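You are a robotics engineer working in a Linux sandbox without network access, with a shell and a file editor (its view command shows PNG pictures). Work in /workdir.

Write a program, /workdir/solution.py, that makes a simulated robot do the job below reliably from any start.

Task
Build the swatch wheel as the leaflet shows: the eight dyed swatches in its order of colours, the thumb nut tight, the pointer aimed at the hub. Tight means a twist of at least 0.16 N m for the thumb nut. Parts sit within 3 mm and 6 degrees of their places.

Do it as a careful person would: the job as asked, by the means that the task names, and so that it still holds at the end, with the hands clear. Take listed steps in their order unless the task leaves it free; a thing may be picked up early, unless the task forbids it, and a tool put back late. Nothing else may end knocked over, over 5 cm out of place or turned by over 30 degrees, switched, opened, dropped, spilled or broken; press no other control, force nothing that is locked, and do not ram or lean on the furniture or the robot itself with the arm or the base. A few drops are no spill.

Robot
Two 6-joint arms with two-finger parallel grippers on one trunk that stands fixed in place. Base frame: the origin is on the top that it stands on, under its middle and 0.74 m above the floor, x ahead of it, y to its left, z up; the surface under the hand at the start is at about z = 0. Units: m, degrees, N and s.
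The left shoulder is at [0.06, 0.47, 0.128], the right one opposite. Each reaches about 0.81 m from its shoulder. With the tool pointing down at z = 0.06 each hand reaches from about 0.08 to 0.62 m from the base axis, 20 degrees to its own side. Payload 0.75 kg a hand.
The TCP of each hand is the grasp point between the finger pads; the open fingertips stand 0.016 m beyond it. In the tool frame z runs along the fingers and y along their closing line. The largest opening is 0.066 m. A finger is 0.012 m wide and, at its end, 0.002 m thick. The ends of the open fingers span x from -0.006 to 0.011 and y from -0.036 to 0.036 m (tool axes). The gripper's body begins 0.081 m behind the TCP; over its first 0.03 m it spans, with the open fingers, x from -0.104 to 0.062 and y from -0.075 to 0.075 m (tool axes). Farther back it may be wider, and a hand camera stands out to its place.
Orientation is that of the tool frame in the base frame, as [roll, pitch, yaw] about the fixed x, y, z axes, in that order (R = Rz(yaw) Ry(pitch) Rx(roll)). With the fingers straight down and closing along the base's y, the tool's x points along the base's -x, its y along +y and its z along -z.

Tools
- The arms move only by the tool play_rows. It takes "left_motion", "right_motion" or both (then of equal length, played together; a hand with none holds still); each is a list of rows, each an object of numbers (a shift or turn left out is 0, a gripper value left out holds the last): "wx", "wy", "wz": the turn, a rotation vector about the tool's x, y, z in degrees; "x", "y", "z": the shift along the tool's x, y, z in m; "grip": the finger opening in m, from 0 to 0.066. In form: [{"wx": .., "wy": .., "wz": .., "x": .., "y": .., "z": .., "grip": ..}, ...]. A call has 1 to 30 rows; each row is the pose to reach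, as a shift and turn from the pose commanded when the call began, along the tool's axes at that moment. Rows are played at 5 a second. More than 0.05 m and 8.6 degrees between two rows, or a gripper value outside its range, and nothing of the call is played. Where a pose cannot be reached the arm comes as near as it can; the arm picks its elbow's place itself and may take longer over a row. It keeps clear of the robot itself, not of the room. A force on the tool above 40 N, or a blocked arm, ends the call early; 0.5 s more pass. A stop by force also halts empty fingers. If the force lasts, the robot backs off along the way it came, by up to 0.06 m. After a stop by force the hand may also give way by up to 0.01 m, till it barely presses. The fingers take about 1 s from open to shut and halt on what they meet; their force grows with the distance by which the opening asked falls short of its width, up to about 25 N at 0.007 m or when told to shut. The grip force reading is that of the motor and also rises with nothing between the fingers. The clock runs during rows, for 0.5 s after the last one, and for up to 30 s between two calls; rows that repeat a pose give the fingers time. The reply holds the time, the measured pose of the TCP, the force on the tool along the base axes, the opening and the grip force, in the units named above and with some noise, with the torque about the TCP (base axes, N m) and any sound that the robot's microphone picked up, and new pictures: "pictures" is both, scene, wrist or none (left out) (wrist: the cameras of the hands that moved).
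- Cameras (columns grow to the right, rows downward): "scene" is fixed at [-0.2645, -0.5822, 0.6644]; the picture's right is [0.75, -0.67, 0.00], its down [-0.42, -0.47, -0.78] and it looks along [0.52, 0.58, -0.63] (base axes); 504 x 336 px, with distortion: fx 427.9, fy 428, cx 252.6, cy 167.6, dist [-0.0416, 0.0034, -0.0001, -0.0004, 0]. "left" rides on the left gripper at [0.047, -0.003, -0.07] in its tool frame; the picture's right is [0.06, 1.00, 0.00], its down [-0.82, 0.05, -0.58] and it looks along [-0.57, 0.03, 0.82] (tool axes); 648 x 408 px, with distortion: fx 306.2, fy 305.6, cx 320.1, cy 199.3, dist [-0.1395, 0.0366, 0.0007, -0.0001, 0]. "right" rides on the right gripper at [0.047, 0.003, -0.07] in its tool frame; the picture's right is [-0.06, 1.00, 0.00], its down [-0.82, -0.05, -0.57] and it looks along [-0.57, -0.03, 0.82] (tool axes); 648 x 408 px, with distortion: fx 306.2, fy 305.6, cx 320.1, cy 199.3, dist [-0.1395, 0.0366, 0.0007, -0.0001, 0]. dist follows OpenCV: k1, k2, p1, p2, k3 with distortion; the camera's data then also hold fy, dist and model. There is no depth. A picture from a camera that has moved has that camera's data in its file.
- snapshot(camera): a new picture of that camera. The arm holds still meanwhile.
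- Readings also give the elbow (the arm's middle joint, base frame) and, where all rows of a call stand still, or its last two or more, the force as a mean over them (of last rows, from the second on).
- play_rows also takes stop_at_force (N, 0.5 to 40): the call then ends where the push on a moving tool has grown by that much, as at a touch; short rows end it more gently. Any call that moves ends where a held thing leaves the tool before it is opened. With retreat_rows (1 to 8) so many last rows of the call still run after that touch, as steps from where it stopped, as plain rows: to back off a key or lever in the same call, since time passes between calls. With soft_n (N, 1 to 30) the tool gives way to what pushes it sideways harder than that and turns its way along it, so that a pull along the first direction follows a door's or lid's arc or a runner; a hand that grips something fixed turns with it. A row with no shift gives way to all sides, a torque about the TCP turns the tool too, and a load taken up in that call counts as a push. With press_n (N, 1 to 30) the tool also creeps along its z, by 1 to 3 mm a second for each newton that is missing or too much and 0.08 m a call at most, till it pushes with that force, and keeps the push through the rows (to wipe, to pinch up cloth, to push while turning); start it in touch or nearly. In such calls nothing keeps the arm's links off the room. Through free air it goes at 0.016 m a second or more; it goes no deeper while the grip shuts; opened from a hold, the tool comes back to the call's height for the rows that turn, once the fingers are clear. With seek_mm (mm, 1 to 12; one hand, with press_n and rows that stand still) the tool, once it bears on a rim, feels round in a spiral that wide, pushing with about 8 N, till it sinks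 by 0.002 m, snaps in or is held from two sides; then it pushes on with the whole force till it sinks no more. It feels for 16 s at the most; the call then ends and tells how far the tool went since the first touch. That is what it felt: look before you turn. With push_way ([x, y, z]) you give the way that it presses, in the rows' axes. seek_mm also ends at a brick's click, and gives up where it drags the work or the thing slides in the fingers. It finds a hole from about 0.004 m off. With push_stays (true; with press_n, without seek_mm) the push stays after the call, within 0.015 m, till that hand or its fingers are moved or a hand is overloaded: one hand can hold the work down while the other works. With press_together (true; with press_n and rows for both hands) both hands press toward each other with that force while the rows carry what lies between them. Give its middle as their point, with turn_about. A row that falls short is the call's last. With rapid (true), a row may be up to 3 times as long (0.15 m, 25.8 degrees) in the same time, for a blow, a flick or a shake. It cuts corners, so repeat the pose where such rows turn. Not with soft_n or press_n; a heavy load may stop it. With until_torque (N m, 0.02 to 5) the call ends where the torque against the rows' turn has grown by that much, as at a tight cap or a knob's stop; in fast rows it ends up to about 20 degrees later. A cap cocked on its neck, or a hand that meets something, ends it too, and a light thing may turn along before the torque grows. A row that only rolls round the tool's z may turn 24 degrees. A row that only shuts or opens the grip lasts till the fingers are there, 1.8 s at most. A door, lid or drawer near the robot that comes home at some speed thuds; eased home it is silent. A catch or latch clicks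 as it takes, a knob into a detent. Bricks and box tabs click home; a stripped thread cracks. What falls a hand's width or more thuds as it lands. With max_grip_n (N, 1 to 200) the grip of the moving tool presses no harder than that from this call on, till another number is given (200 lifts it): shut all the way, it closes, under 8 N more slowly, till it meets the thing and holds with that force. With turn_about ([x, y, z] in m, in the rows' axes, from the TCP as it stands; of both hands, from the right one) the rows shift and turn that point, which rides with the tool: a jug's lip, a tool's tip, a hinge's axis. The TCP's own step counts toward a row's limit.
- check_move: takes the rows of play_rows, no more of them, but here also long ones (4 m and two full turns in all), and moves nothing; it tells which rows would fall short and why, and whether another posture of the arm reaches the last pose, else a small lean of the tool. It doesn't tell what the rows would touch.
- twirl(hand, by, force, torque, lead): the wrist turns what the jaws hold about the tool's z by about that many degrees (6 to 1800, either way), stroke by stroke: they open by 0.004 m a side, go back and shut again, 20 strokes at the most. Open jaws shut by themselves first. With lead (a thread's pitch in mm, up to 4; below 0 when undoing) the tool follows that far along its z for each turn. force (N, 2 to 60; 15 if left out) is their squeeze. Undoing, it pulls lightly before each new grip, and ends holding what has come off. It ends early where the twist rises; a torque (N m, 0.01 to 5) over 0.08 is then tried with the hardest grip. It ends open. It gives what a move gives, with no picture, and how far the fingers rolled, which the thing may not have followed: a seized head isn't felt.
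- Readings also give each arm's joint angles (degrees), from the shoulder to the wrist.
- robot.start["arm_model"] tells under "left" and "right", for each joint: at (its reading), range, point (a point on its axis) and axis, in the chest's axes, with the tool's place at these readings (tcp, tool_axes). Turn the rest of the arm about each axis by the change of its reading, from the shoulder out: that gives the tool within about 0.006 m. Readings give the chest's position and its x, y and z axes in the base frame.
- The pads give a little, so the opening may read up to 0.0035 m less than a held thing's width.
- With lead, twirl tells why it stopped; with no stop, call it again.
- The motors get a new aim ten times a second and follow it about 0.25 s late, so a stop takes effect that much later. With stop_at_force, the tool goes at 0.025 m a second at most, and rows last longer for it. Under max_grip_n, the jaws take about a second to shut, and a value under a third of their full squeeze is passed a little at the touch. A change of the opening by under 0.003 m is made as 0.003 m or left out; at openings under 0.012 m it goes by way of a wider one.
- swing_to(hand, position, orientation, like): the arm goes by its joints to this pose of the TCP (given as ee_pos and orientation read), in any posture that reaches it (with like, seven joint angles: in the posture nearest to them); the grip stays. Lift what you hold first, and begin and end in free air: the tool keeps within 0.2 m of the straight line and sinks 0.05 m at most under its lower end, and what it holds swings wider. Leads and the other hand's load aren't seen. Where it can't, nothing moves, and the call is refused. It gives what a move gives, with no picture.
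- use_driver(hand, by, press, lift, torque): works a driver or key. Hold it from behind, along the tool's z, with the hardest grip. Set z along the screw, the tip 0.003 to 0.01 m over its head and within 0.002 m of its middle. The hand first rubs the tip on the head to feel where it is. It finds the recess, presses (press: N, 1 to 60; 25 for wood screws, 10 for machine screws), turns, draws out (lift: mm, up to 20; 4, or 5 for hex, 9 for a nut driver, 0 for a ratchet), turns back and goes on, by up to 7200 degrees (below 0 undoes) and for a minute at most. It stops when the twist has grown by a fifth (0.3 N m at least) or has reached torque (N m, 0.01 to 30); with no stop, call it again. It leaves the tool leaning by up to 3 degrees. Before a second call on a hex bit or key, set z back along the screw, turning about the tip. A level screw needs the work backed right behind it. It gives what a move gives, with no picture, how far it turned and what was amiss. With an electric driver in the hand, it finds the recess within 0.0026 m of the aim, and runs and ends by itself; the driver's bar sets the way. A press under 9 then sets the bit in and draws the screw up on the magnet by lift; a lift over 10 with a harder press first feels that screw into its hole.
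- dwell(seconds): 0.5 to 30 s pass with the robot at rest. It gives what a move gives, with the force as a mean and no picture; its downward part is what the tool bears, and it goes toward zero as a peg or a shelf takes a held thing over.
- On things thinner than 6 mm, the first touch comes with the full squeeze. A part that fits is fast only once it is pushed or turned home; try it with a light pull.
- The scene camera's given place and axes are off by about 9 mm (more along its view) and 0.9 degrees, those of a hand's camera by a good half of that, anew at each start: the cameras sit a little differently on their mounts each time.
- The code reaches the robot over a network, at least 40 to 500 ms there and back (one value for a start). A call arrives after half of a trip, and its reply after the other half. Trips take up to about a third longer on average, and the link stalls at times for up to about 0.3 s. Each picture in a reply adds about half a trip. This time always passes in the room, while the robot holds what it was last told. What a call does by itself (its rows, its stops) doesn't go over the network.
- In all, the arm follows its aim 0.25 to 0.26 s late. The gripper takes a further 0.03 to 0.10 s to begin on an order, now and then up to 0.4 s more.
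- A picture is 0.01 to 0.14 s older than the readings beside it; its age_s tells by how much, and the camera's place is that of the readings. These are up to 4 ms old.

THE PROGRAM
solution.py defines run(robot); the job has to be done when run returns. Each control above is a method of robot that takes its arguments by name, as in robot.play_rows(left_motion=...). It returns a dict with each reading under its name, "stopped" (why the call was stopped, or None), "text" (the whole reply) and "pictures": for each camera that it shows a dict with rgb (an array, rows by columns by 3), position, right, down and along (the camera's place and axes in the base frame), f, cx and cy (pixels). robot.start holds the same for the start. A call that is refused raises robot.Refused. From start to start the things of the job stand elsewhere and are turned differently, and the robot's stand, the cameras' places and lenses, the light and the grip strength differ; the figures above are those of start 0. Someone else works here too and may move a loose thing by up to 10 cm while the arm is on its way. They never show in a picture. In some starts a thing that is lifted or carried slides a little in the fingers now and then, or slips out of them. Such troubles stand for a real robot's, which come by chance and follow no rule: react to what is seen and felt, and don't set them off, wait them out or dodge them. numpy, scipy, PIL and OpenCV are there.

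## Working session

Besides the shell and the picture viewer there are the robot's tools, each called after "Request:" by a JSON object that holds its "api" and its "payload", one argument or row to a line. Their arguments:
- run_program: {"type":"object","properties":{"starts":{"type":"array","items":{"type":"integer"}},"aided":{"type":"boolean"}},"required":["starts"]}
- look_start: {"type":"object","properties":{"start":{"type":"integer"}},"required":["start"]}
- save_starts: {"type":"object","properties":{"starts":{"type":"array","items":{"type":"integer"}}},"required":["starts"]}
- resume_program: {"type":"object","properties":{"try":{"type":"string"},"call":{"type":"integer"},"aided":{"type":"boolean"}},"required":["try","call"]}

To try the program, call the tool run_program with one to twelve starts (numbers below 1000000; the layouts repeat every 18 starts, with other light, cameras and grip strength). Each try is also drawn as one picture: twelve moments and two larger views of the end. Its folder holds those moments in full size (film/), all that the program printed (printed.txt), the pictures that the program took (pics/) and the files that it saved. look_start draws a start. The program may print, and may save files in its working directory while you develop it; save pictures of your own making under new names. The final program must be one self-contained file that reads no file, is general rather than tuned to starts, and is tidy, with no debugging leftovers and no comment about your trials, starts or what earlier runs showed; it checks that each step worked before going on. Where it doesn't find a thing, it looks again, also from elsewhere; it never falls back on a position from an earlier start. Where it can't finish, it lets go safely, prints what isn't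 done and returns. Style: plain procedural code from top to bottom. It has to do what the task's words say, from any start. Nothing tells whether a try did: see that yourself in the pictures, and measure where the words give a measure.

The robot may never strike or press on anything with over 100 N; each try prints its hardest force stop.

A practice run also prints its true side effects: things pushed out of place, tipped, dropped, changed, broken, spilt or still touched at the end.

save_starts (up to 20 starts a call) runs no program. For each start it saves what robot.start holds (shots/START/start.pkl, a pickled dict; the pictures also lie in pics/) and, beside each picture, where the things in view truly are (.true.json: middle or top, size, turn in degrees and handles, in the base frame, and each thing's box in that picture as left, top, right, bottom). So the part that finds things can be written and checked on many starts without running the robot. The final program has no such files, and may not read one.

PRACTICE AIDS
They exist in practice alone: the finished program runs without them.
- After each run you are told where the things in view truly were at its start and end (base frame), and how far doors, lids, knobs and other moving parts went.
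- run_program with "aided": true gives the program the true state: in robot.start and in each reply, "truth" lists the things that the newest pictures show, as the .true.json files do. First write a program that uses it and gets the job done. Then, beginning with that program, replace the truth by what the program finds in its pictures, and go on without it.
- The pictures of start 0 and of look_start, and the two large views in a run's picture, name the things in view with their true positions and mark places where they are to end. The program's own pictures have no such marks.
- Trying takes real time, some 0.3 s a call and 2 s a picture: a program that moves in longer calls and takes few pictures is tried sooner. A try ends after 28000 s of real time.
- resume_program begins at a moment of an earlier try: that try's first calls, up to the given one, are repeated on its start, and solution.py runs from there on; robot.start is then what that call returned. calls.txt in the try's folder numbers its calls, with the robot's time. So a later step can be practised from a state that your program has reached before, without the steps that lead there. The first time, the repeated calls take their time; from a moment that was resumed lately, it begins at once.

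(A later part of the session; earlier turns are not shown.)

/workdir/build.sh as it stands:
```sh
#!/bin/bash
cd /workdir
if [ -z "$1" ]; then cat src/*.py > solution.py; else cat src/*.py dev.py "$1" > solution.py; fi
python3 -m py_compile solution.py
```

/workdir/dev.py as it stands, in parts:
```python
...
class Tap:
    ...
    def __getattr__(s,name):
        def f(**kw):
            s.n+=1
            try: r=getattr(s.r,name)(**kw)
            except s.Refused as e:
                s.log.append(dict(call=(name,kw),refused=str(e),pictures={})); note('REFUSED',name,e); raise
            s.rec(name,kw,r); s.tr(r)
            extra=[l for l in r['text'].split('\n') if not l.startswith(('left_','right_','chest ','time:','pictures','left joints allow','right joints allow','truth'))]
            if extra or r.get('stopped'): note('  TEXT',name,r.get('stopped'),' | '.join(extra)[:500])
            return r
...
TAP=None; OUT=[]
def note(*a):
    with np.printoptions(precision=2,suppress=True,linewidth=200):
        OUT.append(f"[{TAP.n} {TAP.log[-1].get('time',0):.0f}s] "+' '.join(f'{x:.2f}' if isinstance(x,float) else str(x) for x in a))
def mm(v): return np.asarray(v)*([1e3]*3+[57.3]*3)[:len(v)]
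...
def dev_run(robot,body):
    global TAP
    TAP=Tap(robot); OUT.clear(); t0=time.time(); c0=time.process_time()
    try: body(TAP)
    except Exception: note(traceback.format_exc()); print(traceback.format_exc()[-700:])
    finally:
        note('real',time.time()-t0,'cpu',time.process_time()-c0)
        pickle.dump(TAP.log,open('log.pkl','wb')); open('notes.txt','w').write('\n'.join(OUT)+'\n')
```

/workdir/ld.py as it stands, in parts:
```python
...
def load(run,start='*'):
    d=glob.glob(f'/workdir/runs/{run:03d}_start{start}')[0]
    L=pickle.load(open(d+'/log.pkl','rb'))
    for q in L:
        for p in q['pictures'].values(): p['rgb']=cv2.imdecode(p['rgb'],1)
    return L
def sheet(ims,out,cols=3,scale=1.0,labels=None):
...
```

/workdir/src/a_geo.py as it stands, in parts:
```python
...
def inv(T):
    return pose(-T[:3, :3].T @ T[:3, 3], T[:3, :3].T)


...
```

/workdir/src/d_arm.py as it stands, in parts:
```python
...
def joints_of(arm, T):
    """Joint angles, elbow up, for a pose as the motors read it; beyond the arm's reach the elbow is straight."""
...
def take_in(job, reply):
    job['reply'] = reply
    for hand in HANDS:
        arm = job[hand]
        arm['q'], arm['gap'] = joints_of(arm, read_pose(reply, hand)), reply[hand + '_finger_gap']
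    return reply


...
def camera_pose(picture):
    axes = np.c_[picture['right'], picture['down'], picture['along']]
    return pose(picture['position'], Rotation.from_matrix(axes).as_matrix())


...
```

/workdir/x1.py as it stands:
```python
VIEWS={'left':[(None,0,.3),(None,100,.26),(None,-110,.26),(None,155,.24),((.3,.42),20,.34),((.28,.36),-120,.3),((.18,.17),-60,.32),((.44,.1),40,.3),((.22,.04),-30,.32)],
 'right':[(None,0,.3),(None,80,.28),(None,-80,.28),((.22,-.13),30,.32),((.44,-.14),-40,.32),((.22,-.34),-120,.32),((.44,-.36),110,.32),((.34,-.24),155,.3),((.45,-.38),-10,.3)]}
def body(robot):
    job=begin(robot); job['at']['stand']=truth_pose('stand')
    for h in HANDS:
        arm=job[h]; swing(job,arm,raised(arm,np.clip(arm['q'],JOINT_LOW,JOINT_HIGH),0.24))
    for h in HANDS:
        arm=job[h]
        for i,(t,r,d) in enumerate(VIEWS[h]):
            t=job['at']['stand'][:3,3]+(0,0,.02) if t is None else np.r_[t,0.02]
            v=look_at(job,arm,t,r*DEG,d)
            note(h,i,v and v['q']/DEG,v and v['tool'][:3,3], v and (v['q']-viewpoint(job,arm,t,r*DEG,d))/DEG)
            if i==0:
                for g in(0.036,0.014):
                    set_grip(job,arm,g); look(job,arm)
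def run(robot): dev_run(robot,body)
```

Request:
{"api": "run_program", "payload": {
  "starts": [0,1,3,4,6,7,10,11,14,15,16,17],
  "aided": true
}}

```text
start 0: the program ran to its end; ended at 9 s after 5 calls; force stops 0; side effects: none; picture: runs/006_start0/film.png
truly, at the start (base frame, m): wheel stand middle [0.335, 0.038, 0.057], turned -90.0 degrees; bearing collar middle [0.256, 0.263, 0.019], turned 47.0 degrees; ribbed wheel middle [0.356, 0.432, 0.021], turned -107.0 degrees; red swatch middle [0.347, -0.213, 0.018], turned 167.0 degrees; orange swatch middle [0.206, -0.095, 0.016], turned -160.0 degrees; yellow swatch middle [0.45, -0.22, 0.018], turned -15.0 degrees; green swatch middle [0.205, -0.322, 0.016], turned -25.0 degrees; teal swatch middle [0.355, -0.125, 0.018], turned 175.0 degrees; blue swatch middle [0.487, -0.111, 0.018], turned 7.0 degrees; purple swatch middle [0.26, -0.22, 0.018], turned 165.0 degrees; pink swatch middle [0.383, -0.326, 0.018], turned 26.0 degrees; hub cover middle [0.353, 0.227, 0.018], turned -76.0 degrees; hub spacer middle [0.479, -0.031, 0.014], turned -114.0 degrees; pointer post middle [0.489, -0.34, 0.043], turned -38.0 degrees; thumb nut middle [0.454, 0.04, 0.018], turned 5.0 degrees; swatch board middle [0.365, 0.06, 0.005], turned -90.0 degrees
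truly, at the end (base frame, m): wheel stand middle [0.335, 0.038, 0.057], turned -90.0 degrees; bearing collar middle [0.256, 0.263, 0.019], turned 47.0 degrees; ribbed wheel middle [0.356, 0.432, 0.021], turned -107.0 degrees; red swatch middle [0.347, -0.213, 0.018], turned 167.0 degrees; orange swatch middle [0.206, -0.095, 0.016], turned -160.0 degrees; yellow swatch middle [0.45, -0.22, 0.018], turned -15.0 degrees; green swatch middle [0.205, -0.322, 0.016], turned -25.0 degrees; teal swatch middle [0.355, -0.125, 0.018], turned 175.0 degrees; blue swatch middle [0.487, -0.111, 0.018], turned 7.0 degrees; pink swatch middle [0.383, -0.326, 0.018], turned 26.0 degrees; hub cover middle [0.353, 0.227, 0.018], turned -76.0 degrees; hub spacer middle [0.479, -0.031, 0.014], turned -114.0 degrees; pointer post middle [0.489, -0.34, 0.043], turned -38.0 degrees; thumb nut middle [0.454, 0.04, 0.018], turned 5.0 degrees; swatch board middle [0.365, 0.06, 0.005], turned -90.0 degrees; swatch leaflet middle [0.639, 0.13, 0.133], turned -90.0 degrees
  ~~~~^^^^^
  File "solution.py", line 714, in body
    v=look_at(job,arm,t,r*DEG,d)
  File "solution.py", line 660, in look_at
    return look(job, arm)
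  File "solution.py", line 523, in look
    reply = take_in(job, job['robot'].snapshot(camera=arm['hand']))
  File "solution.py", line 421, in take_in
    arm['q'], arm['gap'] = joints_of(arm, read_pose(reply, hand)), reply[hand + '_finger_gap']
                                          ~~~~~~~~~^^^^^^^^^^^^^
  File "solution.py", line 353, in read_pose
    axes = Rotation.from_euler('xyz', reply[hand + '_orientation'], degrees=True).as_matrix()
                                      ~~~~~^^^^^^^^^^^^^^^^^^^^^^^
KeyError: 'left_orientation'

start 1: the program ran to its end; ended at 8 s after 5 calls; force stops 0; side effects: none; picture: runs/006_start1/film.png
truly, at the start (base frame, m): wheel stand middle [0.285, -0.012, 0.057], turned -90.0 degrees; bearing collar middle [0.116, -0.139, 0.01], turned -57.0 degrees; ribbed wheel middle [0.268, 0.397, 0.021], turned 28.0 degrees; red swatch middle [0.305, -0.27, 0.018], turned 0.0 degrees; orange swatch middle [0.21, -0.175, 0.018], turned -170.0 degrees; yellow swatch middle [0.4, -0.27, 0.018], turned -15.0 degrees; green swatch middle [0.191, -0.373, 0.018], turned -73.0 degrees; teal swatch middle [0.305, -0.175, 0.018], turned 175.0 degrees; blue swatch middle [0.423, -0.15, 0.018], turned 12.0 degrees; purple swatch middle [0.21, -0.27, 0.018], turned 165.0 degrees; pink swatch middle [0.319, -0.373, 0.018], turned -117.0 degrees; hub cover middle [0.421, 0.2, 0.018], turned 11.0 degrees; pointer post middle [0.445, -0.391, 0.043], turned 178.0 degrees; thumb nut middle [0.444, -0.055, 0.018], turned 77.0 degrees
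truly, at the end (base frame, m): wheel stand middle [0.285, -0.012, 0.057], turned -90.0 degrees; bearing collar middle [0.116, -0.139, 0.01], turned -57.0 degrees; ribbed wheel middle [0.268, 0.397, 0.021], turned 28.0 degrees; red swatch middle [0.305, -0.27, 0.018], turned 0.0 degrees; orange swatch middle [0.21, -0.175, 0.018], turned -170.0 degrees; yellow swatch middle [0.4, -0.27, 0.018], turned -15.0 degrees; green swatch middle [0.191, -0.373, 0.018], turned -73.0 degrees; teal swatch middle [0.305, -0.175, 0.018], turned 175.0 degrees; blue swatch middle [0.423, -0.15, 0.018], turned 12.0 degrees; purple swatch middle [0.21, -0.27, 0.018], turned 165.0 degrees; pink swatch middle [0.319, -0.373, 0.018], turned -117.0 degrees; hub cover middle [0.421, 0.2, 0.018], turned 11.0 degrees; hub spacer middle [0.418, 0.041, 0.014], turned -123.0 degrees; pointer post middle [0.445, -0.391, 0.043], turned 178.0 degrees; thumb nut middle [0.444, -0.055, 0.018], turned 77.0 degrees; swatch board middle [0.315, 0.01, 0.005], turned -90.0 degrees
  ~~~~^^^^^
  File "solution.py", line 714, in body
    v=look_at(job,arm,t,r*DEG,d)
  File "solution.py", line 660, in look_at
    return look(job, arm)
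  File "solution.py", line 523, in look
    reply = take_in(job, job['robot'].snapshot(camera=arm['hand']))
  File "solution.py", line 421, in take_in
    arm['q'], arm['gap'] = joints_of(arm, read_pose(reply, hand)), reply[hand + '_finger_gap']
                                          ~~~~~~~~~^^^^^^^^^^^^^
  File "solution.py", line 353, in read_pose
    axes = Rotation.from_euler('xyz', reply[hand + '_orientation'], degrees=True).as_matrix()
                                      ~~~~~^^^^^^^^^^^^^^^^^^^^^^^
KeyError: 'left_orientation'

start 3: the program ran to its end; ended at 7 s after 5 calls; force stops 0; side effects: none; picture: runs/006_start3/film.png
truly, at the start (base frame, m): wheel stand middle [0.335, 0.038, 0.057], turned -90.0 degrees; bearing collar middle [0.205, 0.107, 0.016], turned 77.0 degrees; ribbed wheel middle [0.333, 0.411, 0.021], turned 115.0 degrees; red swatch middle [0.355, -0.22, 0.018], turned 0.0 degrees; orange swatch middle [0.217, -0.094, 0.018], turned 16.0 degrees; yellow swatch middle [0.514, -0.234, 0.018], turned -75.0 degrees; green swatch middle [0.26, -0.315, 0.018], turned 10.0 degrees; teal swatch middle [0.355, -0.125, 0.018], turned 175.0 degrees; blue swatch middle [0.479, -0.086, 0.018], turned -52.0 degrees; purple swatch middle [0.224, -0.21, 0.018], turned 82.0 degrees; pink swatch middle [0.365, -0.334, 0.018], turned 146.0 degrees; hub cover middle [0.46, 0.21, 0.018], turned -90.0 degrees; hub spacer middle [0.44, 0.105, 0.014], turned 36.0 degrees; pointer post middle [0.511, -0.407, 0.007], turned -169.0 degrees; thumb nut middle [0.465, 0.036, 0.018], turned -114.0 degrees; swatch board middle [0.365, 0.06, 0.005], turned -90.0 degrees
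truly, at the end (base frame, m): wheel stand middle [0.335, 0.038, 0.057], turned -90.0 degrees; bearing collar middle [0.205, 0.107, 0.016], turned 77.0 degrees; ribbed wheel middle [0.333, 0.411, 0.021], turned 115.0 degrees; red swatch middle [0.355, -0.22, 0.018], turned 0.0 degrees; orange swatch middle [0.217, -0.094, 0.018], turned 16.0 degrees; yellow swatch middle [0.514, -0.234, 0.018], turned -75.0 degrees; green swatch middle [0.26, -0.315, 0.018], turned 10.0 degrees; teal swatch middle [0.355, -0.125, 0.018], turned 175.0 degrees; blue swatch middle [0.479, -0.086, 0.018], turned -52.0 degrees; purple swatch middle [0.224, -0.21, 0.018], turned 82.0 degrees; pink swatch middle [0.365, -0.334, 0.018], turned 146.0 degrees; hub cover middle [0.46, 0.21, 0.018], turned -90.0 degrees; hub spacer middle [0.44, 0.105, 0.014], turned 36.0 degrees; pointer post middle [0.511, -0.407, 0.007], turned -169.0 degrees; thumb nut middle [0.465, 0.036, 0.018], turned -114.0 degrees; swatch board middle [0.365, 0.06, 0.005], turned -90.0 degrees
  ~~~~^^^^^
  File "solution.py", line 714, in body
    v=look_at(job,arm,t,r*DEG,d)
  File "solution.py", line 660, in look_at
    return look(job, arm)
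  File "solution.py", line 523, in look
    reply = take_in(job, job['robot'].snapshot(camera=arm['hand']))
  File "solution.py", line 421, in take_in
    arm['q'], arm['gap'] = joints_of(arm, read_pose(reply, hand)), reply[hand + '_finger_gap']
                                          ~~~~~~~~~^^^^^^^^^^^^^
  File "solution.py", line 353, in read_pose
    axes = Rotation.from_euler('xyz', reply[hand + '_orientation'], degrees=True).as_matrix()
                                      ~~~~~^^^^^^^^^^^^^^^^^^^^^^^
KeyError: 'left_orientation'

start 4: the program ran to its end; ended at 7 s after 5 calls; force stops 0; side effects: none; picture: runs/006_start4/film.png
truly, at the start (base frame, m): wheel stand middle [0.335, 0.038, 0.057], turned -90.0 degrees; bearing collar middle [0.208, 0.102, 0.017], turned -103.0 degrees; ribbed wheel middle [0.343, 0.448, 0.021], turned 28.0 degrees; red swatch middle [0.355, -0.22, 0.018], turned 0.0 degrees; orange swatch middle [0.246, -0.119, 0.018], turned 23.0 degrees; yellow swatch middle [0.45, -0.22, 0.018], turned -15.0 degrees; green swatch middle [0.199, -0.348, 0.015], turned -78.0 degrees; teal swatch middle [0.338, -0.11, 0.018], turned 89.0 degrees; blue swatch middle [0.472, -0.093, 0.018], turned 145.0 degrees; purple swatch middle [0.225, -0.218, 0.018], turned 120.0 degrees; pink swatch middle [0.388, -0.376, 0.016], turned 160.0 degrees; hub cover middle [0.46, 0.21, 0.018], turned -90.0 degrees; hub spacer middle [0.474, 0.119, 0.014], turned 6.0 degrees; pointer post middle [0.415, -0.295, 0.043], turned 115.0 degrees; thumb nut middle [0.456, 0.033, 0.018], turned 94.0 degrees; swatch board middle [0.365, 0.06, 0.005], turned -90.0 degrees
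truly, at the end (base frame, m): wheel stand middle [0.335, 0.038, 0.057], turned -90.0 degrees; bearing collar middle [0.208, 0.102, 0.017], turned -103.0 degrees; ribbed wheel middle [0.343, 0.448, 0.021], turned 28.0 degrees; red swatch middle [0.355, -0.22, 0.018], turned 0.0 degrees; orange swatch middle [0.246, -0.119, 0.018], turned 23.0 degrees; yellow swatch middle [0.45, -0.22, 0.018], turned -15.0 degrees; green swatch middle [0.199, -0.348, 0.015], turned -78.0 degrees; teal swatch middle [0.338, -0.11, 0.018], turned 89.0 degrees; blue swatch middle [0.472, -0.093, 0.018], turned 145.0 degrees; purple swatch middle [0.225, -0.218, 0.018], turned 120.0 degrees; pink swatch middle [0.388, -0.376, 0.016], turned 160.0 degrees; hub cover middle [0.46, 0.21, 0.018], turned -90.0 degrees; pointer post middle [0.415, -0.295, 0.043], turned 115.0 degrees; thumb nut middle [0.456, 0.033, 0.018], turned 94.0 degrees; swatch board middle [0.365, 0.06, 0.005], turned -90.0 degrees; swatch leaflet middle [0.635, 0.06, 0.133], turned -90.0 degrees
  ~~~~^^^^^
  File "solution.py", line 714, in body
    v=look_at(job,arm,t,r*DEG,d)
  File "solution.py", line 660, in look_at
    return look(job, arm)
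  File "solution.py", line 523, in look
    reply = take_in(job, job['robot'].snapshot(camera=arm['hand']))
  File "solution.py", line 421, in take_in
    arm['q'], arm['gap'] = joints_of(arm, read_pose(reply, hand)), reply[hand + '_finger_gap']
                                          ~~~~~~~~~^^^^^^^^^^^^^
  File "solution.py", line 353, in read_pose
    axes = Rotation.from_euler('xyz', reply[hand + '_orientation'], degrees=True).as_matrix()
                                      ~~~~~^^^^^^^^^^^^^^^^^^^^^^^
KeyError: 'left_orientation'

start 6: the program ran to its end; ended at 9 s after 5 calls; force stops 0; side effects: none; picture: runs/006_start6/film.png
truly, at the start (base frame, m): wheel stand middle [0.276, 0.091, 0.057], turned 88.0 degrees; bearing collar middle [0.138, 0.08, 0.01], turned -100.0 degrees; ribbed wheel middle [0.291, 0.377, 0.021], turned 129.0 degrees; red swatch middle [0.291, -0.32, 0.018], turned -7.0 degrees; orange swatch middle [0.176, -0.167, 0.018], turned 123.0 degrees; yellow swatch middle [0.434, -0.297, 0.018], turned 66.0 degrees; green swatch middle [0.197, -0.404, 0.018], turned 95.0 degrees; teal swatch middle [0.305, -0.175, 0.018], turned 175.0 degrees; blue swatch middle [0.415, -0.163, 0.018], turned -127.0 degrees; purple swatch middle [0.176, -0.273, 0.018], turned 14.0 degrees; pink swatch middle [0.316, -0.416, 0.018], turned 120.0 degrees; hub cover middle [0.41, 0.16, 0.018], turned -90.0 degrees; hub spacer middle [0.406, -0.092, 0.014], turned -126.0 degrees; pointer post middle [0.371, -0.449, 0.007], turned -27.0 degrees; thumb nut middle [0.41, -0.009, 0.018], turned 51.0 degrees; swatch board middle [0.315, 0.01, 0.005], turned -90.0 degrees
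truly, at the end (base frame, m): wheel stand middle [0.276, 0.091, 0.057], turned 88.0 degrees; bearing collar middle [0.138, 0.08, 0.01], turned -100.0 degrees; ribbed wheel middle [0.291, 0.377, 0.021], turned 129.0 degrees; red swatch middle [0.291, -0.32, 0.018], turned -7.0 degrees; orange swatch middle [0.176, -0.167, 0.018], turned 123.0 degrees; yellow swatch middle [0.434, -0.297, 0.018], turned 66.0 degrees; green swatch middle [0.197, -0.404, 0.018], turned 95.0 degrees; teal swatch middle [0.305, -0.175, 0.018], turned 175.0 degrees; blue swatch middle [0.415, -0.163, 0.018], turned -127.0 degrees; purple swatch middle [0.176, -0.273, 0.018], turned 14.0 degrees; pink swatch middle [0.316, -0.416, 0.018], turned 120.0 degrees; hub cover middle [0.41, 0.16, 0.018], turned -90.0 degrees; hub spacer middle [0.406, -0.092, 0.014], turned -126.0 degrees; pointer post middle [0.371, -0.449, 0.007], turned -27.0 degrees; thumb nut middle [0.41, -0.009, 0.018], turned 51.0 degrees; swatch board middle [0.315, 0.01, 0.005], turned -90.0 degrees
  ~~~~^^^^^
  File "solution.py", line 714, in body
    v=look_at(job,arm,t,r*DEG,d)
  File "solution.py", line 660, in look_at
    return look(job, arm)
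  File "solution.py", line 523, in look
    reply = take_in(job, job['robot'].snapshot(camera=arm['hand']))
  File "solution.py", line 421, in take_in
    arm['q'], arm['gap'] = joints_of(arm, read_pose(reply, hand)), reply[hand + '_finger_gap']
                                          ~~~~~~~~~^^^^^^^^^^^^^
  File "solution.py", line 353, in read_pose
    axes = Rotation.from_euler('xyz', reply[hand + '_orientation'], degrees=True).as_matrix()
                                      ~~~~~^^^^^^^^^^^^^^^^^^^^^^^
KeyError: 'left_orientation'

start 7: the program ran to its end; ended at 9 s after 5 calls; force stops 0; side effects: none; picture: runs/006_start7/film.png
truly, at the start (base frame, m): wheel stand middle [0.328, 0.047, 0.057], turned -91.0 degrees; bearing collar middle [0.231, 0.191, 0.019], turned -58.0 degrees; ribbed wheel middle [0.379, 0.446, 0.021], turned -131.0 degrees; red swatch middle [0.344, -0.211, 0.018], turned -1.0 degrees; orange swatch middle [0.25, -0.115, 0.018], turned -171.0 degrees; yellow swatch middle [0.437, -0.238, 0.018], turned -105.0 degrees; green swatch middle [0.265, -0.31, 0.018], turned 25.0 degrees; teal swatch middle [0.345, -0.116, 0.018], turned 174.0 degrees; blue swatch middle [0.44, -0.118, 0.018], turned -6.0 degrees; purple swatch middle [0.248, -0.21, 0.018], turned 164.0 degrees; pink swatch middle [0.37, -0.37, 0.016], turned 58.0 degrees; hub cover middle [0.456, 0.217, 0.018], turned -91.0 degrees; hub spacer middle [0.501, -0.049, 0.014], turned -131.0 degrees; pointer post middle [0.537, -0.304, 0.007], turned 81.0 degrees; thumb nut middle [0.429, 0.002, 0.018], turned 175.0 degrees; swatch board middle [0.358, 0.068, 0.005], turned -91.0 degrees
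truly, at the end (base frame, m): wheel stand middle [0.328, 0.047, 0.057], turned -91.0 degrees; bearing collar middle [0.231, 0.191, 0.019], turned -58.0 degrees; ribbed wheel middle [0.379, 0.446, 0.021], turned -131.0 degrees; red swatch middle [0.344, -0.211, 0.018], turned -1.0 degrees; orange swatch middle [0.25, -0.115, 0.018], turned -171.0 degrees; yellow swatch middle [0.437, -0.238, 0.018], turned -105.0 degrees; green swatch middle [0.265, -0.31, 0.018], turned 25.0 degrees; teal swatch middle [0.345, -0.116, 0.018], turned 174.0 degrees; blue swatch middle [0.44, -0.118, 0.018], turned -6.0 degrees; purple swatch middle [0.248, -0.21, 0.018], turned 164.0 degrees; pink swatch middle [0.37, -0.37, 0.016], turned 58.0 degrees; hub cover middle [0.456, 0.217, 0.018], turned -91.0 degrees; hub spacer middle [0.501, -0.049, 0.014], turned -131.0 degrees; pointer post middle [0.537, -0.304, 0.007], turned 81.0 degrees; thumb nut middle [0.429, 0.002, 0.018], turned 175.0 degrees; swatch board middle [0.358, 0.068, 0.005], turned -91.0 degrees
  ~~~~^^^^^
  File "solution.py", line 714, in body
    v=look_at(job,arm,t,r*DEG,d)
  File "solution.py", line 660, in look_at
    return look(job, arm)
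  File "solution.py", line 523, in look
    reply = take_in(job, job['robot'].snapshot(camera=arm['hand']))
  File "solution.py", line 421, in take_in
    arm['q'], arm['gap'] = joints_of(arm, read_pose(reply, hand)), reply[hand + '_finger_gap']
                                          ~~~~~~~~~^^^^^^^^^^^^^
  File "solution.py", line 353, in read_pose
    axes = Rotation.from_euler('xyz', reply[hand + '_orientation'], degrees=True).as_matrix()
                                      ~~~~~^^^^^^^^^^^^^^^^^^^^^^^
KeyError: 'left_orientation'

start 10: the program ran to its end; ended at 10 s after 5 calls; force stops 0; side effects: none; picture: runs/006_start10/film.png
truly, at the start (base frame, m): wheel stand middle [0.285, -0.012, 0.057], turned -90.0 degrees; bearing collar middle [0.152, -0.037, 0.015], turned 136.0 degrees; ribbed wheel middle [0.272, 0.361, 0.021], turned -66.0 degrees; red swatch middle [0.318, -0.28, 0.018], turned 171.0 degrees; orange swatch middle [0.184, -0.183, 0.018], turned -22.0 degrees; yellow swatch middle [0.4, -0.27, 0.018], turned -15.0 degrees; green swatch middle [0.226, -0.317, 0.018], turned 38.0 degrees; teal swatch middle [0.305, -0.175, 0.018], turned 175.0 degrees; blue swatch middle [0.4, -0.175, 0.018], turned -5.0 degrees; purple swatch middle [0.125, -0.315, 0.009], turned 81.0 degrees; pink swatch middle [0.327, -0.399, 0.018], turned 74.0 degrees; hub cover middle [0.41, 0.16, 0.018], turned -90.0 degrees; hub spacer middle [0.41, 0.084, 0.014], turned -35.0 degrees; pointer post middle [0.501, -0.387, 0.007], turned -55.0 degrees; thumb nut middle [0.451, -0.08, 0.018], turned 157.0 degrees
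truly, at the end (base frame, m): wheel stand middle [0.285, -0.012, 0.057], turned -90.0 degrees; bearing collar middle [0.152, -0.037, 0.015], turned 136.0 degrees; ribbed wheel middle [0.272, 0.361, 0.021], turned -66.0 degrees; red swatch middle [0.318, -0.28, 0.018], turned 171.0 degrees; orange swatch middle [0.184, -0.183, 0.018], turned -22.0 degrees; yellow swatch middle [0.4, -0.27, 0.018], turned -15.0 degrees; green swatch middle [0.226, -0.317, 0.018], turned 38.0 degrees; teal swatch middle [0.305, -0.175, 0.018], turned 175.0 degrees; blue swatch middle [0.4, -0.175, 0.018], turned -5.0 degrees; purple swatch middle [0.125, -0.315, 0.009], turned 81.0 degrees; pink swatch middle [0.327, -0.399, 0.018], turned 74.0 degrees; hub cover middle [0.41, 0.16, 0.018], turned -90.0 degrees; hub spacer middle [0.41, 0.084, 0.014], turned -35.0 degrees; pointer post middle [0.501, -0.387, 0.007], turned -55.0 degrees; thumb nut middle [0.451, -0.08, 0.018], turned 157.0 degrees; swatch board middle [0.315, 0.01, 0.005], turned -90.0 degrees
  ~~~~^^^^^
  File "solution.py", line 714, in body
    v=look_at(job,arm,t,r*DEG,d)
  File "solution.py", line 660, in look_at
    return look(job, arm)
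  File "solution.py", line 523, in look
    reply = take_in(job, job['robot'].snapshot(camera=arm['hand']))
  File "solution.py", line 421, in take_in
    arm['q'], arm['gap'] = joints_of(arm, read_pose(reply, hand)), reply[hand + '_finger_gap']
                                          ~~~~~~~~~^^^^^^^^^^^^^
  File "solution.py", line 353, in read_pose
    axes = Rotation.from_euler('xyz', reply[hand + '_orientation'], degrees=True).as_matrix()
                                      ~~~~~^^^^^^^^^^^^^^^^^^^^^^^
KeyError: 'left_orientation'

start 11: the program ran to its end; ended at 7 s after 5 calls; force stops 0; side effects: none; picture: runs/006_start11/film.png
truly, at the start (base frame, m): wheel stand middle [0.335, 0.038, 0.057], turned -90.0 degrees; bearing collar middle [0.208, 0.034, 0.017], turned -111.0 degrees; ribbed wheel middle [0.332, 0.384, 0.021], turned -81.0 degrees; red swatch middle [0.355, -0.22, 0.018], turned 0.0 degrees; orange swatch middle [0.216, -0.106, 0.018], turned 89.0 degrees; yellow swatch middle [0.487, -0.18, 0.018], turned 9.0 degrees; green swatch middle [0.22, -0.333, 0.018], turned 37.0 degrees; teal swatch middle [0.376, -0.119, 0.018], turned -110.0 degrees; blue swatch middle [0.48, -0.071, 0.018], turned 122.0 degrees; purple swatch middle [0.213, -0.183, 0.018], turned -175.0 degrees; pink swatch middle [0.362, -0.362, 0.018], turned 155.0 degrees; hub cover middle [0.46, 0.21, 0.018], turned -90.0 degrees; hub spacer middle [0.367, 0.195, 0.014], turned -153.0 degrees; pointer post middle [0.538, -0.312, 0.034], turned -174.0 degrees; thumb nut middle [0.48, 0.01, 0.018], turned -90.0 degrees; swatch board middle [0.365, 0.06, 0.005], turned -90.0 degrees
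truly, at the end (base frame, m): wheel stand middle [0.335, 0.038, 0.057], turned -90.0 degrees; bearing collar middle [0.208, 0.034, 0.017], turned -111.0 degrees; ribbed wheel middle [0.332, 0.384, 0.021], turned -81.0 degrees; red swatch middle [0.355, -0.22, 0.018], turned 0.0 degrees; orange swatch middle [0.216, -0.106, 0.018], turned 89.0 degrees; yellow swatch middle [0.487, -0.18, 0.018], turned 9.0 degrees; green swatch middle [0.22, -0.333, 0.018], turned 37.0 degrees; teal swatch middle [0.376, -0.119, 0.018], turned -110.0 degrees; blue swatch middle [0.48, -0.071, 0.018], turned 122.0 degrees; purple swatch middle [0.213, -0.183, 0.018], turned -175.0 degrees; pink swatch middle [0.362, -0.362, 0.018], turned 155.0 degrees; hub cover middle [0.46, 0.21, 0.018], turned -90.0 degrees; hub spacer middle [0.367, 0.195, 0.014], turned -153.0 degrees; pointer post middle [0.538, -0.312, 0.034], turned -174.0 degrees; thumb nut middle [0.48, 0.01, 0.018], turned -90.0 degrees; swatch board middle [0.365, 0.06, 0.005], turned -90.0 degrees
  ~~~~^^^^^
  File "solution.py", line 714, in body
    v=look_at(job,arm,t,r*DEG,d)
  File "solution.py", line 660, in look_at
    return look(job, arm)
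  File "solution.py", line 523, in look
    reply = take_in(job, job['robot'].snapshot(camera=arm['hand']))
  File "solution.py", line 421, in take_in
    arm['q'], arm['gap'] = joints_of(arm, read_pose(reply, hand)), reply[hand + '_finger_gap']
                                          ~~~~~~~~~^^^^^^^^^^^^^
  File "solution.py", line 353, in read_pose
    axes = Rotation.from_euler('xyz', reply[hand + '_orientation'], degrees=True).as_matrix()
                                      ~~~~~^^^^^^^^^^^^^^^^^^^^^^^
KeyError: 'left_orientation'

start 14: the program ran to its end; ended at 9 s after 5 calls; force stops 0; side effects: none; picture: runs/006_start14/film.png
truly, at the start (base frame, m): wheel stand middle [0.335, 0.038, 0.057], turned -90.0 degrees; bearing collar middle [0.207, 0.096, 0.016], turned -163.0 degrees; ribbed wheel middle [0.345, 0.36, 0.021], turned -90.0 degrees; red swatch middle [0.355, -0.22, 0.018], turned 0.0 degrees; orange swatch middle [0.102, -0.051, 0.009], turned -22.0 degrees; yellow swatch middle [0.467, -0.255, 0.018], turned -16.0 degrees; green swatch middle [0.227, -0.301, 0.018], turned 7.0 degrees; teal swatch middle [0.355, -0.125, 0.018], turned 175.0 degrees; blue swatch middle [0.45, -0.125, 0.018], turned -5.0 degrees; purple swatch middle [0.214, -0.213, 0.018], turned -171.0 degrees; pink swatch middle [0.36, -0.36, 0.018], turned -33.0 degrees; hub spacer middle [0.491, 0.063, 0.014], turned 108.0 degrees; pointer post middle [0.447, -0.326, 0.043], turned -6.0 degrees; thumb nut middle [0.489, -0.034, 0.018], turned -4.0 degrees; swatch board middle [0.365, 0.06, 0.005], turned -90.0 degrees; swatch leaflet middle [0.63, 0.083, 0.133], turned -91.0 degrees
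truly, at the end (base frame, m): wheel stand middle [0.335, 0.038, 0.057], turned -90.0 degrees; bearing collar middle [0.207, 0.096, 0.016], turned -163.0 degrees; ribbed wheel middle [0.345, 0.36, 0.021], turned -90.0 degrees; red swatch middle [0.355, -0.22, 0.018], turned 0.0 degrees; orange swatch middle [0.102, -0.051, 0.009], turned -22.0 degrees; yellow swatch middle [0.467, -0.255, 0.018], turned -16.0 degrees; green swatch middle [0.227, -0.301, 0.018], turned 7.0 degrees; teal swatch middle [0.355, -0.125, 0.018], turned 175.0 degrees; blue swatch middle [0.45, -0.125, 0.018], turned -5.0 degrees; purple swatch middle [0.214, -0.213, 0.018], turned -171.0 degrees; pink swatch middle [0.36, -0.36, 0.018], turned -33.0 degrees; hub cover middle [0.46, 0.21, 0.018], turned -90.0 degrees; hub spacer middle [0.491, 0.063, 0.014], turned 108.0 degrees; pointer post middle [0.447, -0.326, 0.043], turned -6.0 degrees; thumb nut middle [0.489, -0.034, 0.018], turned -4.0 degrees; swatch board middle [0.365, 0.06, 0.005], turned -90.0 degrees
  ~~~~^^^^^
  File "solution.py", line 714, in body
    v=look_at(job,arm,t,r*DEG,d)
  File "solution.py", line 660, in look_at
    return look(job, arm)
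  File "solution.py", line 523, in look
    reply = take_in(job, job['robot'].snapshot(camera=arm['hand']))
  File "solution.py", line 421, in take_in
    arm['q'], arm['gap'] = joints_of(arm, read_pose(reply, hand)), reply[hand + '_finger_gap']
                                          ~~~~~~~~~^^^^^^^^^^^^^
  File "solution.py", line 353, in read_pose
    axes = Rotation.from_euler('xyz', reply[hand + '_orientation'], degrees=True).as_matrix()
                                      ~~~~~^^^^^^^^^^^^^^^^^^^^^^^
KeyError: 'left_orientation'

start 15: the program ran to its end; ended at 10 s after 5 calls; force stops 0; side effects: none; picture: runs/006_start15/film.png
truly, at the start (base frame, m): wheel stand middle [0.335, -0.012, 0.057], turned -90.0 degrees; ribbed wheel middle [0.312, 0.399, 0.021], turned 90.0 degrees; red swatch middle [0.355, -0.27, 0.018], turned 0.0 degrees; orange swatch middle [0.199, -0.093, 0.015], turned -81.0 degrees; yellow swatch middle [0.45, -0.27, 0.018], turned -15.0 degrees; green swatch middle [0.225, -0.359, 0.018], turned 110.0 degrees; teal swatch middle [0.355, -0.175, 0.018], turned 175.0 degrees; blue swatch middle [0.45, -0.175, 0.018], turned -5.0 degrees; purple swatch middle [0.26, -0.27, 0.018], turned 165.0 degrees; pink swatch middle [0.355, -0.365, 0.018], turned 5.0 degrees; hub cover middle [0.46, 0.16, 0.018], turned -90.0 degrees; hub spacer middle [0.452, 0.058, 0.014], turned 117.0 degrees; pointer post middle [0.454, -0.468, 0.022], turned -118.0 degrees; thumb nut middle [0.442, -0.018, 0.018], turned 110.0 degrees; swatch board middle [0.365, 0.01, 0.005], turned -90.0 degrees
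truly, at the end (base frame, m): wheel stand middle [0.335, -0.012, 0.057], turned -90.0 degrees; bearing collar middle [0.252, 0.224, 0.019], turned -130.0 degrees; ribbed wheel middle [0.312, 0.399, 0.021], turned 90.0 degrees; red swatch middle [0.355, -0.27, 0.018], turned 0.0 degrees; orange swatch middle [0.199, -0.093, 0.015], turned -81.0 degrees; yellow swatch middle [0.45, -0.27, 0.018], turned -15.0 degrees; green swatch middle [0.225, -0.359, 0.018], turned 110.0 degrees; teal swatch middle [0.355, -0.175, 0.018], turned 175.0 degrees; blue swatch middle [0.45, -0.175, 0.018], turned -5.0 degrees; purple swatch middle [0.26, -0.27, 0.018], turned 165.0 degrees; pink swatch middle [0.355, -0.365, 0.018], turned 5.0 degrees; hub cover middle [0.46, 0.16, 0.018], turned -90.0 degrees; hub spacer middle [0.452, 0.058, 0.014], turned 117.0 degrees; pointer post middle [0.454, -0.468, 0.022], turned -118.0 degrees; thumb nut middle [0.442, -0.018, 0.018], turned 110.0 degrees; swatch board middle [0.365, 0.01, 0.005], turned -90.0 degrees
  ~~~~^^^^^
  File "solution.py", line 714, in body
    v=look_at(job,arm,t,r*DEG,d)
  File "solution.py", line 660, in look_at
    return look(job, arm)
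  File "solution.py", line 523, in look
    reply = take_in(job, job['robot'].snapshot(camera=arm['hand']))
  File "solution.py", line 421, in take_in
    arm['q'], arm['gap'] = joints_of(arm, read_pose(reply, hand)), reply[hand + '_finger_gap']
                                          ~~~~~~~~~^^^^^^^^^^^^^
  File "solution.py", line 353, in read_pose
    axes = Rotation.from_euler('xyz', reply[hand + '_orientation'], degrees=True).as_matrix()
                                      ~~~~~^^^^^^^^^^^^^^^^^^^^^^^
KeyError: 'left_orientation'

start 16: the program ran to its end; ended at 7 s after 5 calls; force stops 0; side effects: none; picture: runs/006_start16/film.png
truly, at the start (base frame, m): wheel stand middle [0.335, 0.038, 0.057], turned -90.0 degrees; bearing collar middle [0.128, 0.218, 0.01], turned 36.0 degrees; ribbed wheel middle [0.345, 0.36, 0.021], turned -90.0 degrees; red swatch middle [0.355, -0.22, 0.018], turned 0.0 degrees; orange swatch middle [0.203, -0.086, 0.015], turned -11.0 degrees; yellow swatch middle [0.485, -0.267, 0.018], turned -44.0 degrees; green swatch middle [0.226, -0.333, 0.018], turned -6.0 degrees; teal swatch middle [0.369, -0.128, 0.018], turned 106.0 degrees; blue swatch middle [0.45, -0.125, 0.018], turned -5.0 degrees; purple swatch middle [0.26, -0.22, 0.018], turned 165.0 degrees; pink swatch middle [0.38, -0.31, 0.018], turned 14.0 degrees; hub cover middle [0.46, 0.21, 0.018], turned -90.0 degrees; hub spacer middle [0.446, 0.0, 0.014], turned -74.0 degrees; pointer post middle [0.41, -0.397, 0.022], turned -22.0 degrees; thumb nut middle [0.502, -0.049, 0.018], turned 131.0 degrees; swatch board middle [0.365, 0.06, 0.005], turned -90.0 degrees
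truly, at the end (base frame, m): wheel stand middle [0.335, 0.038, 0.057], turned -90.0 degrees; bearing collar middle [0.128, 0.218, 0.01], turned 36.0 degrees; ribbed wheel middle [0.345, 0.36, 0.021], turned -90.0 degrees; red swatch middle [0.355, -0.22, 0.018], turned 0.0 degrees; orange swatch middle [0.203, -0.086, 0.015], turned -11.0 degrees; yellow swatch middle [0.485, -0.267, 0.018], turned -44.0 degrees; green swatch middle [0.226, -0.333, 0.018], turned -6.0 degrees; teal swatch middle [0.369, -0.128, 0.018], turned 106.0 degrees; blue swatch middle [0.45, -0.125, 0.018], turned -5.0 degrees; purple swatch middle [0.26, -0.22, 0.018], turned 165.0 degrees; pink swatch middle [0.38, -0.31, 0.018], turned 14.0 degrees; hub cover middle [0.46, 0.21, 0.018], turned -90.0 degrees; hub spacer middle [0.446, 0.0, 0.014], turned -74.0 degrees; pointer post middle [0.41, -0.397, 0.022], turned -22.0 degrees; thumb nut middle [0.502, -0.049, 0.018], turned 131.0 degrees; swatch board middle [0.365, 0.06, 0.005], turned -90.0 degrees
  ~~~~^^^^^
  File "solution.py", line 714, in body
    v=look_at(job,arm,t,r*DEG,d)
  File "solution.py", line 660, in look_at
    return look(job, arm)
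  File "solution.py", line 523, in look
    reply = take_in(job, job['robot'].snapshot(camera=arm['hand']))
  File "solution.py", line 421, in take_in
    arm['q'], arm['gap'] = joints_of(arm, read_pose(reply, hand)), reply[hand + '_finger_gap']
                                          ~~~~~~~~~^^^^^^^^^^^^^
  File "solution.py", line 353, in read_pose
    axes = Rotation.from_euler('xyz', reply[hand + '_orientation'], degrees=True).as_matrix()
                                      ~~~~~^^^^^^^^^^^^^^^^^^^^^^^
KeyError: 'left_orientation'

start 17: the program ran to its end; ended at 7 s after 5 calls; force stops 0; side effects: none; picture: runs/006_start17/film.png
truly, at the start (base frame, m): wheel stand middle [0.332, 0.051, 0.057], turned -89.0 degrees; bearing collar middle [0.204, 0.128, 0.017], turned -113.0 degrees; ribbed wheel middle [0.357, 0.407, 0.021], turned -66.0 degrees; red swatch middle [0.384, -0.202, 0.018], turned -68.0 degrees; orange swatch middle [0.259, -0.113, 0.018], turned -169.0 degrees; yellow swatch middle [0.494, -0.246, 0.018], turned -108.0 degrees; green swatch middle [0.202, -0.3, 0.015], turned 176.0 degrees; teal swatch middle [0.354, -0.112, 0.018], turned 176.0 degrees; blue swatch middle [0.455, -0.066, 0.018], turned 91.0 degrees; purple swatch middle [0.26, -0.208, 0.018], turned 166.0 degrees; pink swatch middle [0.385, -0.306, 0.018], turned 47.0 degrees; hub cover middle [0.456, 0.224, 0.018], turned -89.0 degrees; hub spacer middle [0.467, 0.075, 0.014], turned 91.0 degrees; pointer post middle [0.473, -0.327, 0.043], turned 107.0 degrees; thumb nut middle [0.456, 0.003, 0.018], turned 24.0 degrees; swatch board middle [0.362, 0.073, 0.005], turned -89.0 degrees
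truly, at the end (base frame, m): wheel stand middle [0.332, 0.051, 0.057], turned -89.0 degrees; bearing collar middle [0.204, 0.128, 0.017], turned -113.0 degrees; ribbed wheel middle [0.357, 0.407, 0.021], turned -66.0 degrees; red swatch middle [0.384, -0.202, 0.018], turned -68.0 degrees; orange swatch middle [0.259, -0.113, 0.018], turned -169.0 degrees; yellow swatch middle [0.494, -0.246, 0.018], turned -108.0 degrees; green swatch middle [0.202, -0.3, 0.015], turned 176.0 degrees; teal swatch middle [0.354, -0.112, 0.018], turned 176.0 degrees; blue swatch middle [0.455, -0.066, 0.018], turned 91.0 degrees; purple swatch middle [0.26, -0.208, 0.018], turned 166.0 degrees; pink swatch middle [0.385, -0.306, 0.018], turned 47.0 degrees; hub cover middle [0.456, 0.224, 0.018], turned -89.0 degrees; hub spacer middle [0.467, 0.075, 0.014], turned 91.0 degrees; pointer post middle [0.473, -0.327, 0.043], turned 107.0 degrees; thumb nut middle [0.456, 0.003, 0.018], turned 24.0 degrees; swatch board middle [0.362, 0.073, 0.005], turned -89.0 degrees
  ~~~~^^^^^
  File "solution.py", line 714, in body
    v=look_at(job,arm,t,r*DEG,d)
  File "solution.py", line 660, in look_at
    return look(job, arm)
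  File "solution.py", line 523, in look
    reply = take_in(job, job['robot'].snapshot(camera=arm['hand']))
  File "solution.py", line 421, in take_in
    arm['q'], arm['gap'] = joints_of(arm, read_pose(reply, hand)), reply[hand + '_finger_gap']
                                          ~~~~~~~~~^^^^^^^^^^^^^
  File "solution.py", line 353, in read_pose
    axes = Rotation.from_euler('xyz', reply[hand + '_orientation'], degrees=True).as_matrix()
                                      ~~~~~^^^^^^^^^^^^^^^^^^^^^^^
KeyError: 'left_orientation'
```

```bash
cd /workdir; cat runs/006_start0/notes.txt; tail -qn1 runs/006*/notes.txt; grep -h -E "TEXT|REFUSED|Error" runs/006*/notes.txt | cut -c1-200 | sed 's/^\[[^]]*\]//' | sort | uniq -c | head
```

```text
[5 0s]   TEXT snapshot None taken
[5 0s] Traceback (most recent call last):
  File "solution.py", line 699, in dev_run
    try: body(TAP)
         ~~~~^^^^^
  File "solution.py", line 714, in body
    v=look_at(job,arm,t,r*DEG,d)
  File "solution.py", line 660, in look_at
    return look(job, arm)
  File "solution.py", line 523, in look
    reply = take_in(job, job['robot'].snapshot(camera=arm['hand']))
  File "solution.py", line 421, in take_in
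    arm['q'], arm['gap'] = joints_of(arm, read_pose(reply, hand)), reply[hand + '_finger_gap']
                                          ~~~~~~~~~^^^^^^^^^^^^^
  File "solution.py", line 353, in read_pose
    axes = Rotation.from_euler('xyz', reply[hand + '_orientation'], degrees=True).as_matrix()
                                      ~~~~~^^^^^^^^^^^^^^^^^^^^^^^
KeyError: 'left_orientation'

[5 0s] real 5.49 cpu 0.06
[5 0s] real 5.49 cpu 0.06
[5 0s] real 4.86 cpu 0.06
[5 0s] real 6.78 cpu 0.05
[5 0s] real 6.20 cpu 0.06
[5 0s] real 6.40 cpu 0.05
[5 0s] real 5.71 cpu 0.05
[5 0s] real 4.82 cpu 0.06
[5 0s] real 4.46 cpu 0.06
[5 0s] real 4.58 cpu 0.05
[5 0s] real 4.88 cpu 0.05
[5 0s] real 6.90 cpu 0.05
[5 0s] real 4.98 cpu 0.05
     12    TEXT snapshot None taken
     12 KeyError: 'left_orientation'
```

```bash
cd /workdir && python3 - <<'E'
s=open('src/d_arm.py').read()
s=s.replace("""    reply = take_in(job, job['robot'].snapshot(camera=arm['hand']))
    view = dict(reply['pictures'][arm['hand']], hand=arm['hand'], q=arm['q'], gap=arm['gap'])
""","""    return view_of(arm, job['robot'].snapshot(camera=arm['hand'])['pictures'][arm['hand']])


def view_of(arm, picture):
    arm['q'] = joints_of(arm, camera_pose(picture) @ inv(arm['mount']))
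    view = dict(picture, hand=arm['hand'], q=arm['q'], gap=arm['gap'])
""")
open('src/d_arm.py','w').write(s)
s=open('dev.py').read()
s=s.replace("'truth'))]","'truth','taken'))]").replace("print(traceback.format_exc()[-700:])","print('EXC',traceback.format_exc().split('\\n')[-2][:100])")
s=s.replace("{TAP.log[-1].get('time',0):.0f}s","{next((q['time'] for q in TAP.log[::-1] if 'time' in q),0):.0f}s")
open('dev.py','w').write(s)
E
./build.sh x1.py
```

```text
(no output)
```

Request:
{"api": "run_program", "payload": {
  "starts": [0],
  "aided": true
}}

```text
start 0: the program ran to its end; ended at 127 s after 52 calls; force stops 0; side effects: none; picture: runs/007_start0/film.png
truly, at the start (base frame, m): wheel stand middle [0.335, 0.038, 0.057], turned -90.0 degrees; bearing collar middle [0.256, 0.263, 0.019], turned 47.0 degrees; ribbed wheel middle [0.356, 0.432, 0.021], turned -107.0 degrees; red swatch middle [0.347, -0.213, 0.018], turned 167.0 degrees; orange swatch middle [0.206, -0.095, 0.016], turned -160.0 degrees; yellow swatch middle [0.45, -0.22, 0.018], turned -15.0 degrees; green swatch middle [0.205, -0.322, 0.016], turned -25.0 degrees; teal swatch middle [0.355, -0.125, 0.018], turned 175.0 degrees; blue swatch middle [0.487, -0.111, 0.018], turned 7.0 degrees; purple swatch middle [0.26, -0.22, 0.018], turned 165.0 degrees; pink swatch middle [0.383, -0.326, 0.018], turned 26.0 degrees; hub cover middle [0.353, 0.227, 0.018], turned -76.0 degrees; hub spacer middle [0.479, -0.031, 0.014], turned -114.0 degrees; pointer post middle [0.489, -0.34, 0.043], turned -38.0 degrees; thumb nut middle [0.454, 0.04, 0.018], turned 5.0 degrees; swatch board middle [0.365, 0.06, 0.005], turned -90.0 degrees
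truly, at the end (base frame, m): wheel stand middle [0.335, 0.038, 0.057], turned -90.0 degrees; bearing collar middle [0.256, 0.263, 0.019], turned 47.0 degrees; ribbed wheel middle [0.356, 0.432, 0.021], turned -107.0 degrees; red swatch middle [0.347, -0.213, 0.018], turned 167.0 degrees; orange swatch middle [0.206, -0.095, 0.016], turned -160.0 degrees; yellow swatch middle [0.45, -0.22, 0.018], turned -15.0 degrees; green swatch middle [0.205, -0.322, 0.016], turned -25.0 degrees; teal swatch middle [0.355, -0.125, 0.018], turned 175.0 degrees; blue swatch middle [0.487, -0.111, 0.018], turned 7.0 degrees; purple swatch middle [0.26, -0.22, 0.018], turned 165.0 degrees; pink swatch middle [0.383, -0.326, 0.018], turned 26.0 degrees; hub cover middle [0.353, 0.227, 0.018], turned -76.0 degrees; hub spacer middle [0.479, -0.031, 0.014], turned -114.0 degrees; pointer post middle [0.489, -0.34, 0.043], turned -38.0 degrees; thumb nut middle [0.454, 0.04, 0.018], turned 5.0 degrees
```

```bash
cd /workdir; cat runs/007_start0/notes.txt; python3 - <<'E'
from ld import *
L=load(7,0)
sheet([p['rgb'] for q in L[1:] for h,p in q['pictures'].items()],'tmp/a.png',5,0.55)
print([q for q in L if q['call'][0]=='snapshot'][0].keys())
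E
```

```text
[5 8s] left 0 [-56.22  12.06  73.41   0.11  94.81  -0.75] [0.29 0.12 0.23] [-0.18  0.64 -0.37  0.11  0.   -0.23]
[11 17s] left 1 [ -61.35   29.89   52.15   -0.07   97.98 -105.92] [0.3  0.03 0.2 ] [ 0.08 -0.43  0.47 -0.07 -0.01 -0.  ]
[14 26s] left 2 [-49.9   31.18  50.19  -0.05  98.52 115.46] [0.38 0.08 0.2 ] [-0.17 -0.03  0.02 -0.05 -0.1  -0.33]
[17 35s] left 3 [ -57.19   38.55   41.57   -0.32  100.12 -156.51] [0.35 0.03 0.18] [ 0.15  0.37 -0.02 -0.32 -0.11  0.32]
[19 40s] left 4 [-23.27 -35.33 114.    -0.08 100.71 -31.74] [0.22 0.4  0.27] [-0.31 -0.2  -0.4  -0.08 -0.02 -0.6 ]
[21 46s] left 5 [-14.33 -14.6  106.11  -0.05  88.67 132.06] [0.33 0.4  0.23] [-0.16 -0.21  0.44 -0.05 -0.06 -0.39]
[23 50s] left 6 [-55.32 -13.57 101.51  -0.02  92.15  73.38] [0.22 0.23 0.24] [ 0.15 -0.17  0.32 -0.02 -0.05  0.62]
[25 55s] left 7 [-49.87  26.45  52.49   0.03 100.9  -45.23] [0.37 0.1  0.23] [-0.04 -0.26  0.31  0.03 -0.2   0.34]
[27 61s] left 8 [-64.39   6.91  78.07   0.05  95.05  34.87] [0.23 0.11 0.24] [ 0.2   0.41 -0.46  0.05  0.08 -0.15]
[30 72s] right 0 [63.98 21.87 61.22 -0.18 87.08  0.89] [ 0.28 -0.02  0.22] [ 0.39 -0.63  0.49 -0.08  0.31  0.32]
[36 80s] right 1 [ 56.84  40.83  30.62   1.08  98.7  -85.6 ] [0.36 0.   0.21] [ 0.21 -0.18 -0.18 -0.04  0.46  0.53]
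[38 86s] right 2 [70.14 23.23 65.15 -2.52 72.39 87.33] [0.25 0.03 0.2 ] [-0.2   0.56 -0.3   0.12  0.35 -0.38]
[40 91s] right 3 [ 58.77  -9.19  97.11   0.01  92.07 -35.69] [ 0.22 -0.2   0.24] [ 0.16  0.35 -0.2   0.01 -0.15  0.51]
[42 98s] right 4 [ 47.99  19.23  60.23  -0.04 100.52  46.6 ] [ 0.36 -0.14  0.25] [ 0.33 -0.23  0.18 -0.04  0.03 -0.1 ]
[44 102s] right 5 [ 53.12 -19.28 106.41  -0.07  92.77 133.94] [ 0.21 -0.26  0.25] [-0.18  0.2  -0.27 -0.07 -0.03 -0.29]
[47 111s] right 6 [   6.55   12.55   70.36   -0.12   97.24 -119.79] [ 0.48 -0.42  0.24] [ 0.36 -0.31  0.56 -0.12 -0.1   0.15]
[49 115s] right 7 [  34.74   12.54   73.97    0.04   93.51 -159.32] [ 0.41 -0.23  0.23] [-0.17  0.01  0.18  0.04 -0.16  0.16]
[52 126s] right 8 [15.98 -4.64 95.69  0.08 89.01 12.62] [ 0.38 -0.38  0.23] [ 0.19  0.21 -0.11  0.08 -0.04 -0.2 ]
[52 126s] real 91.17 cpu 0.97
dict_keys(['stopped', 'text', 'taken', 'truth', 'pictures', 'call'])
```

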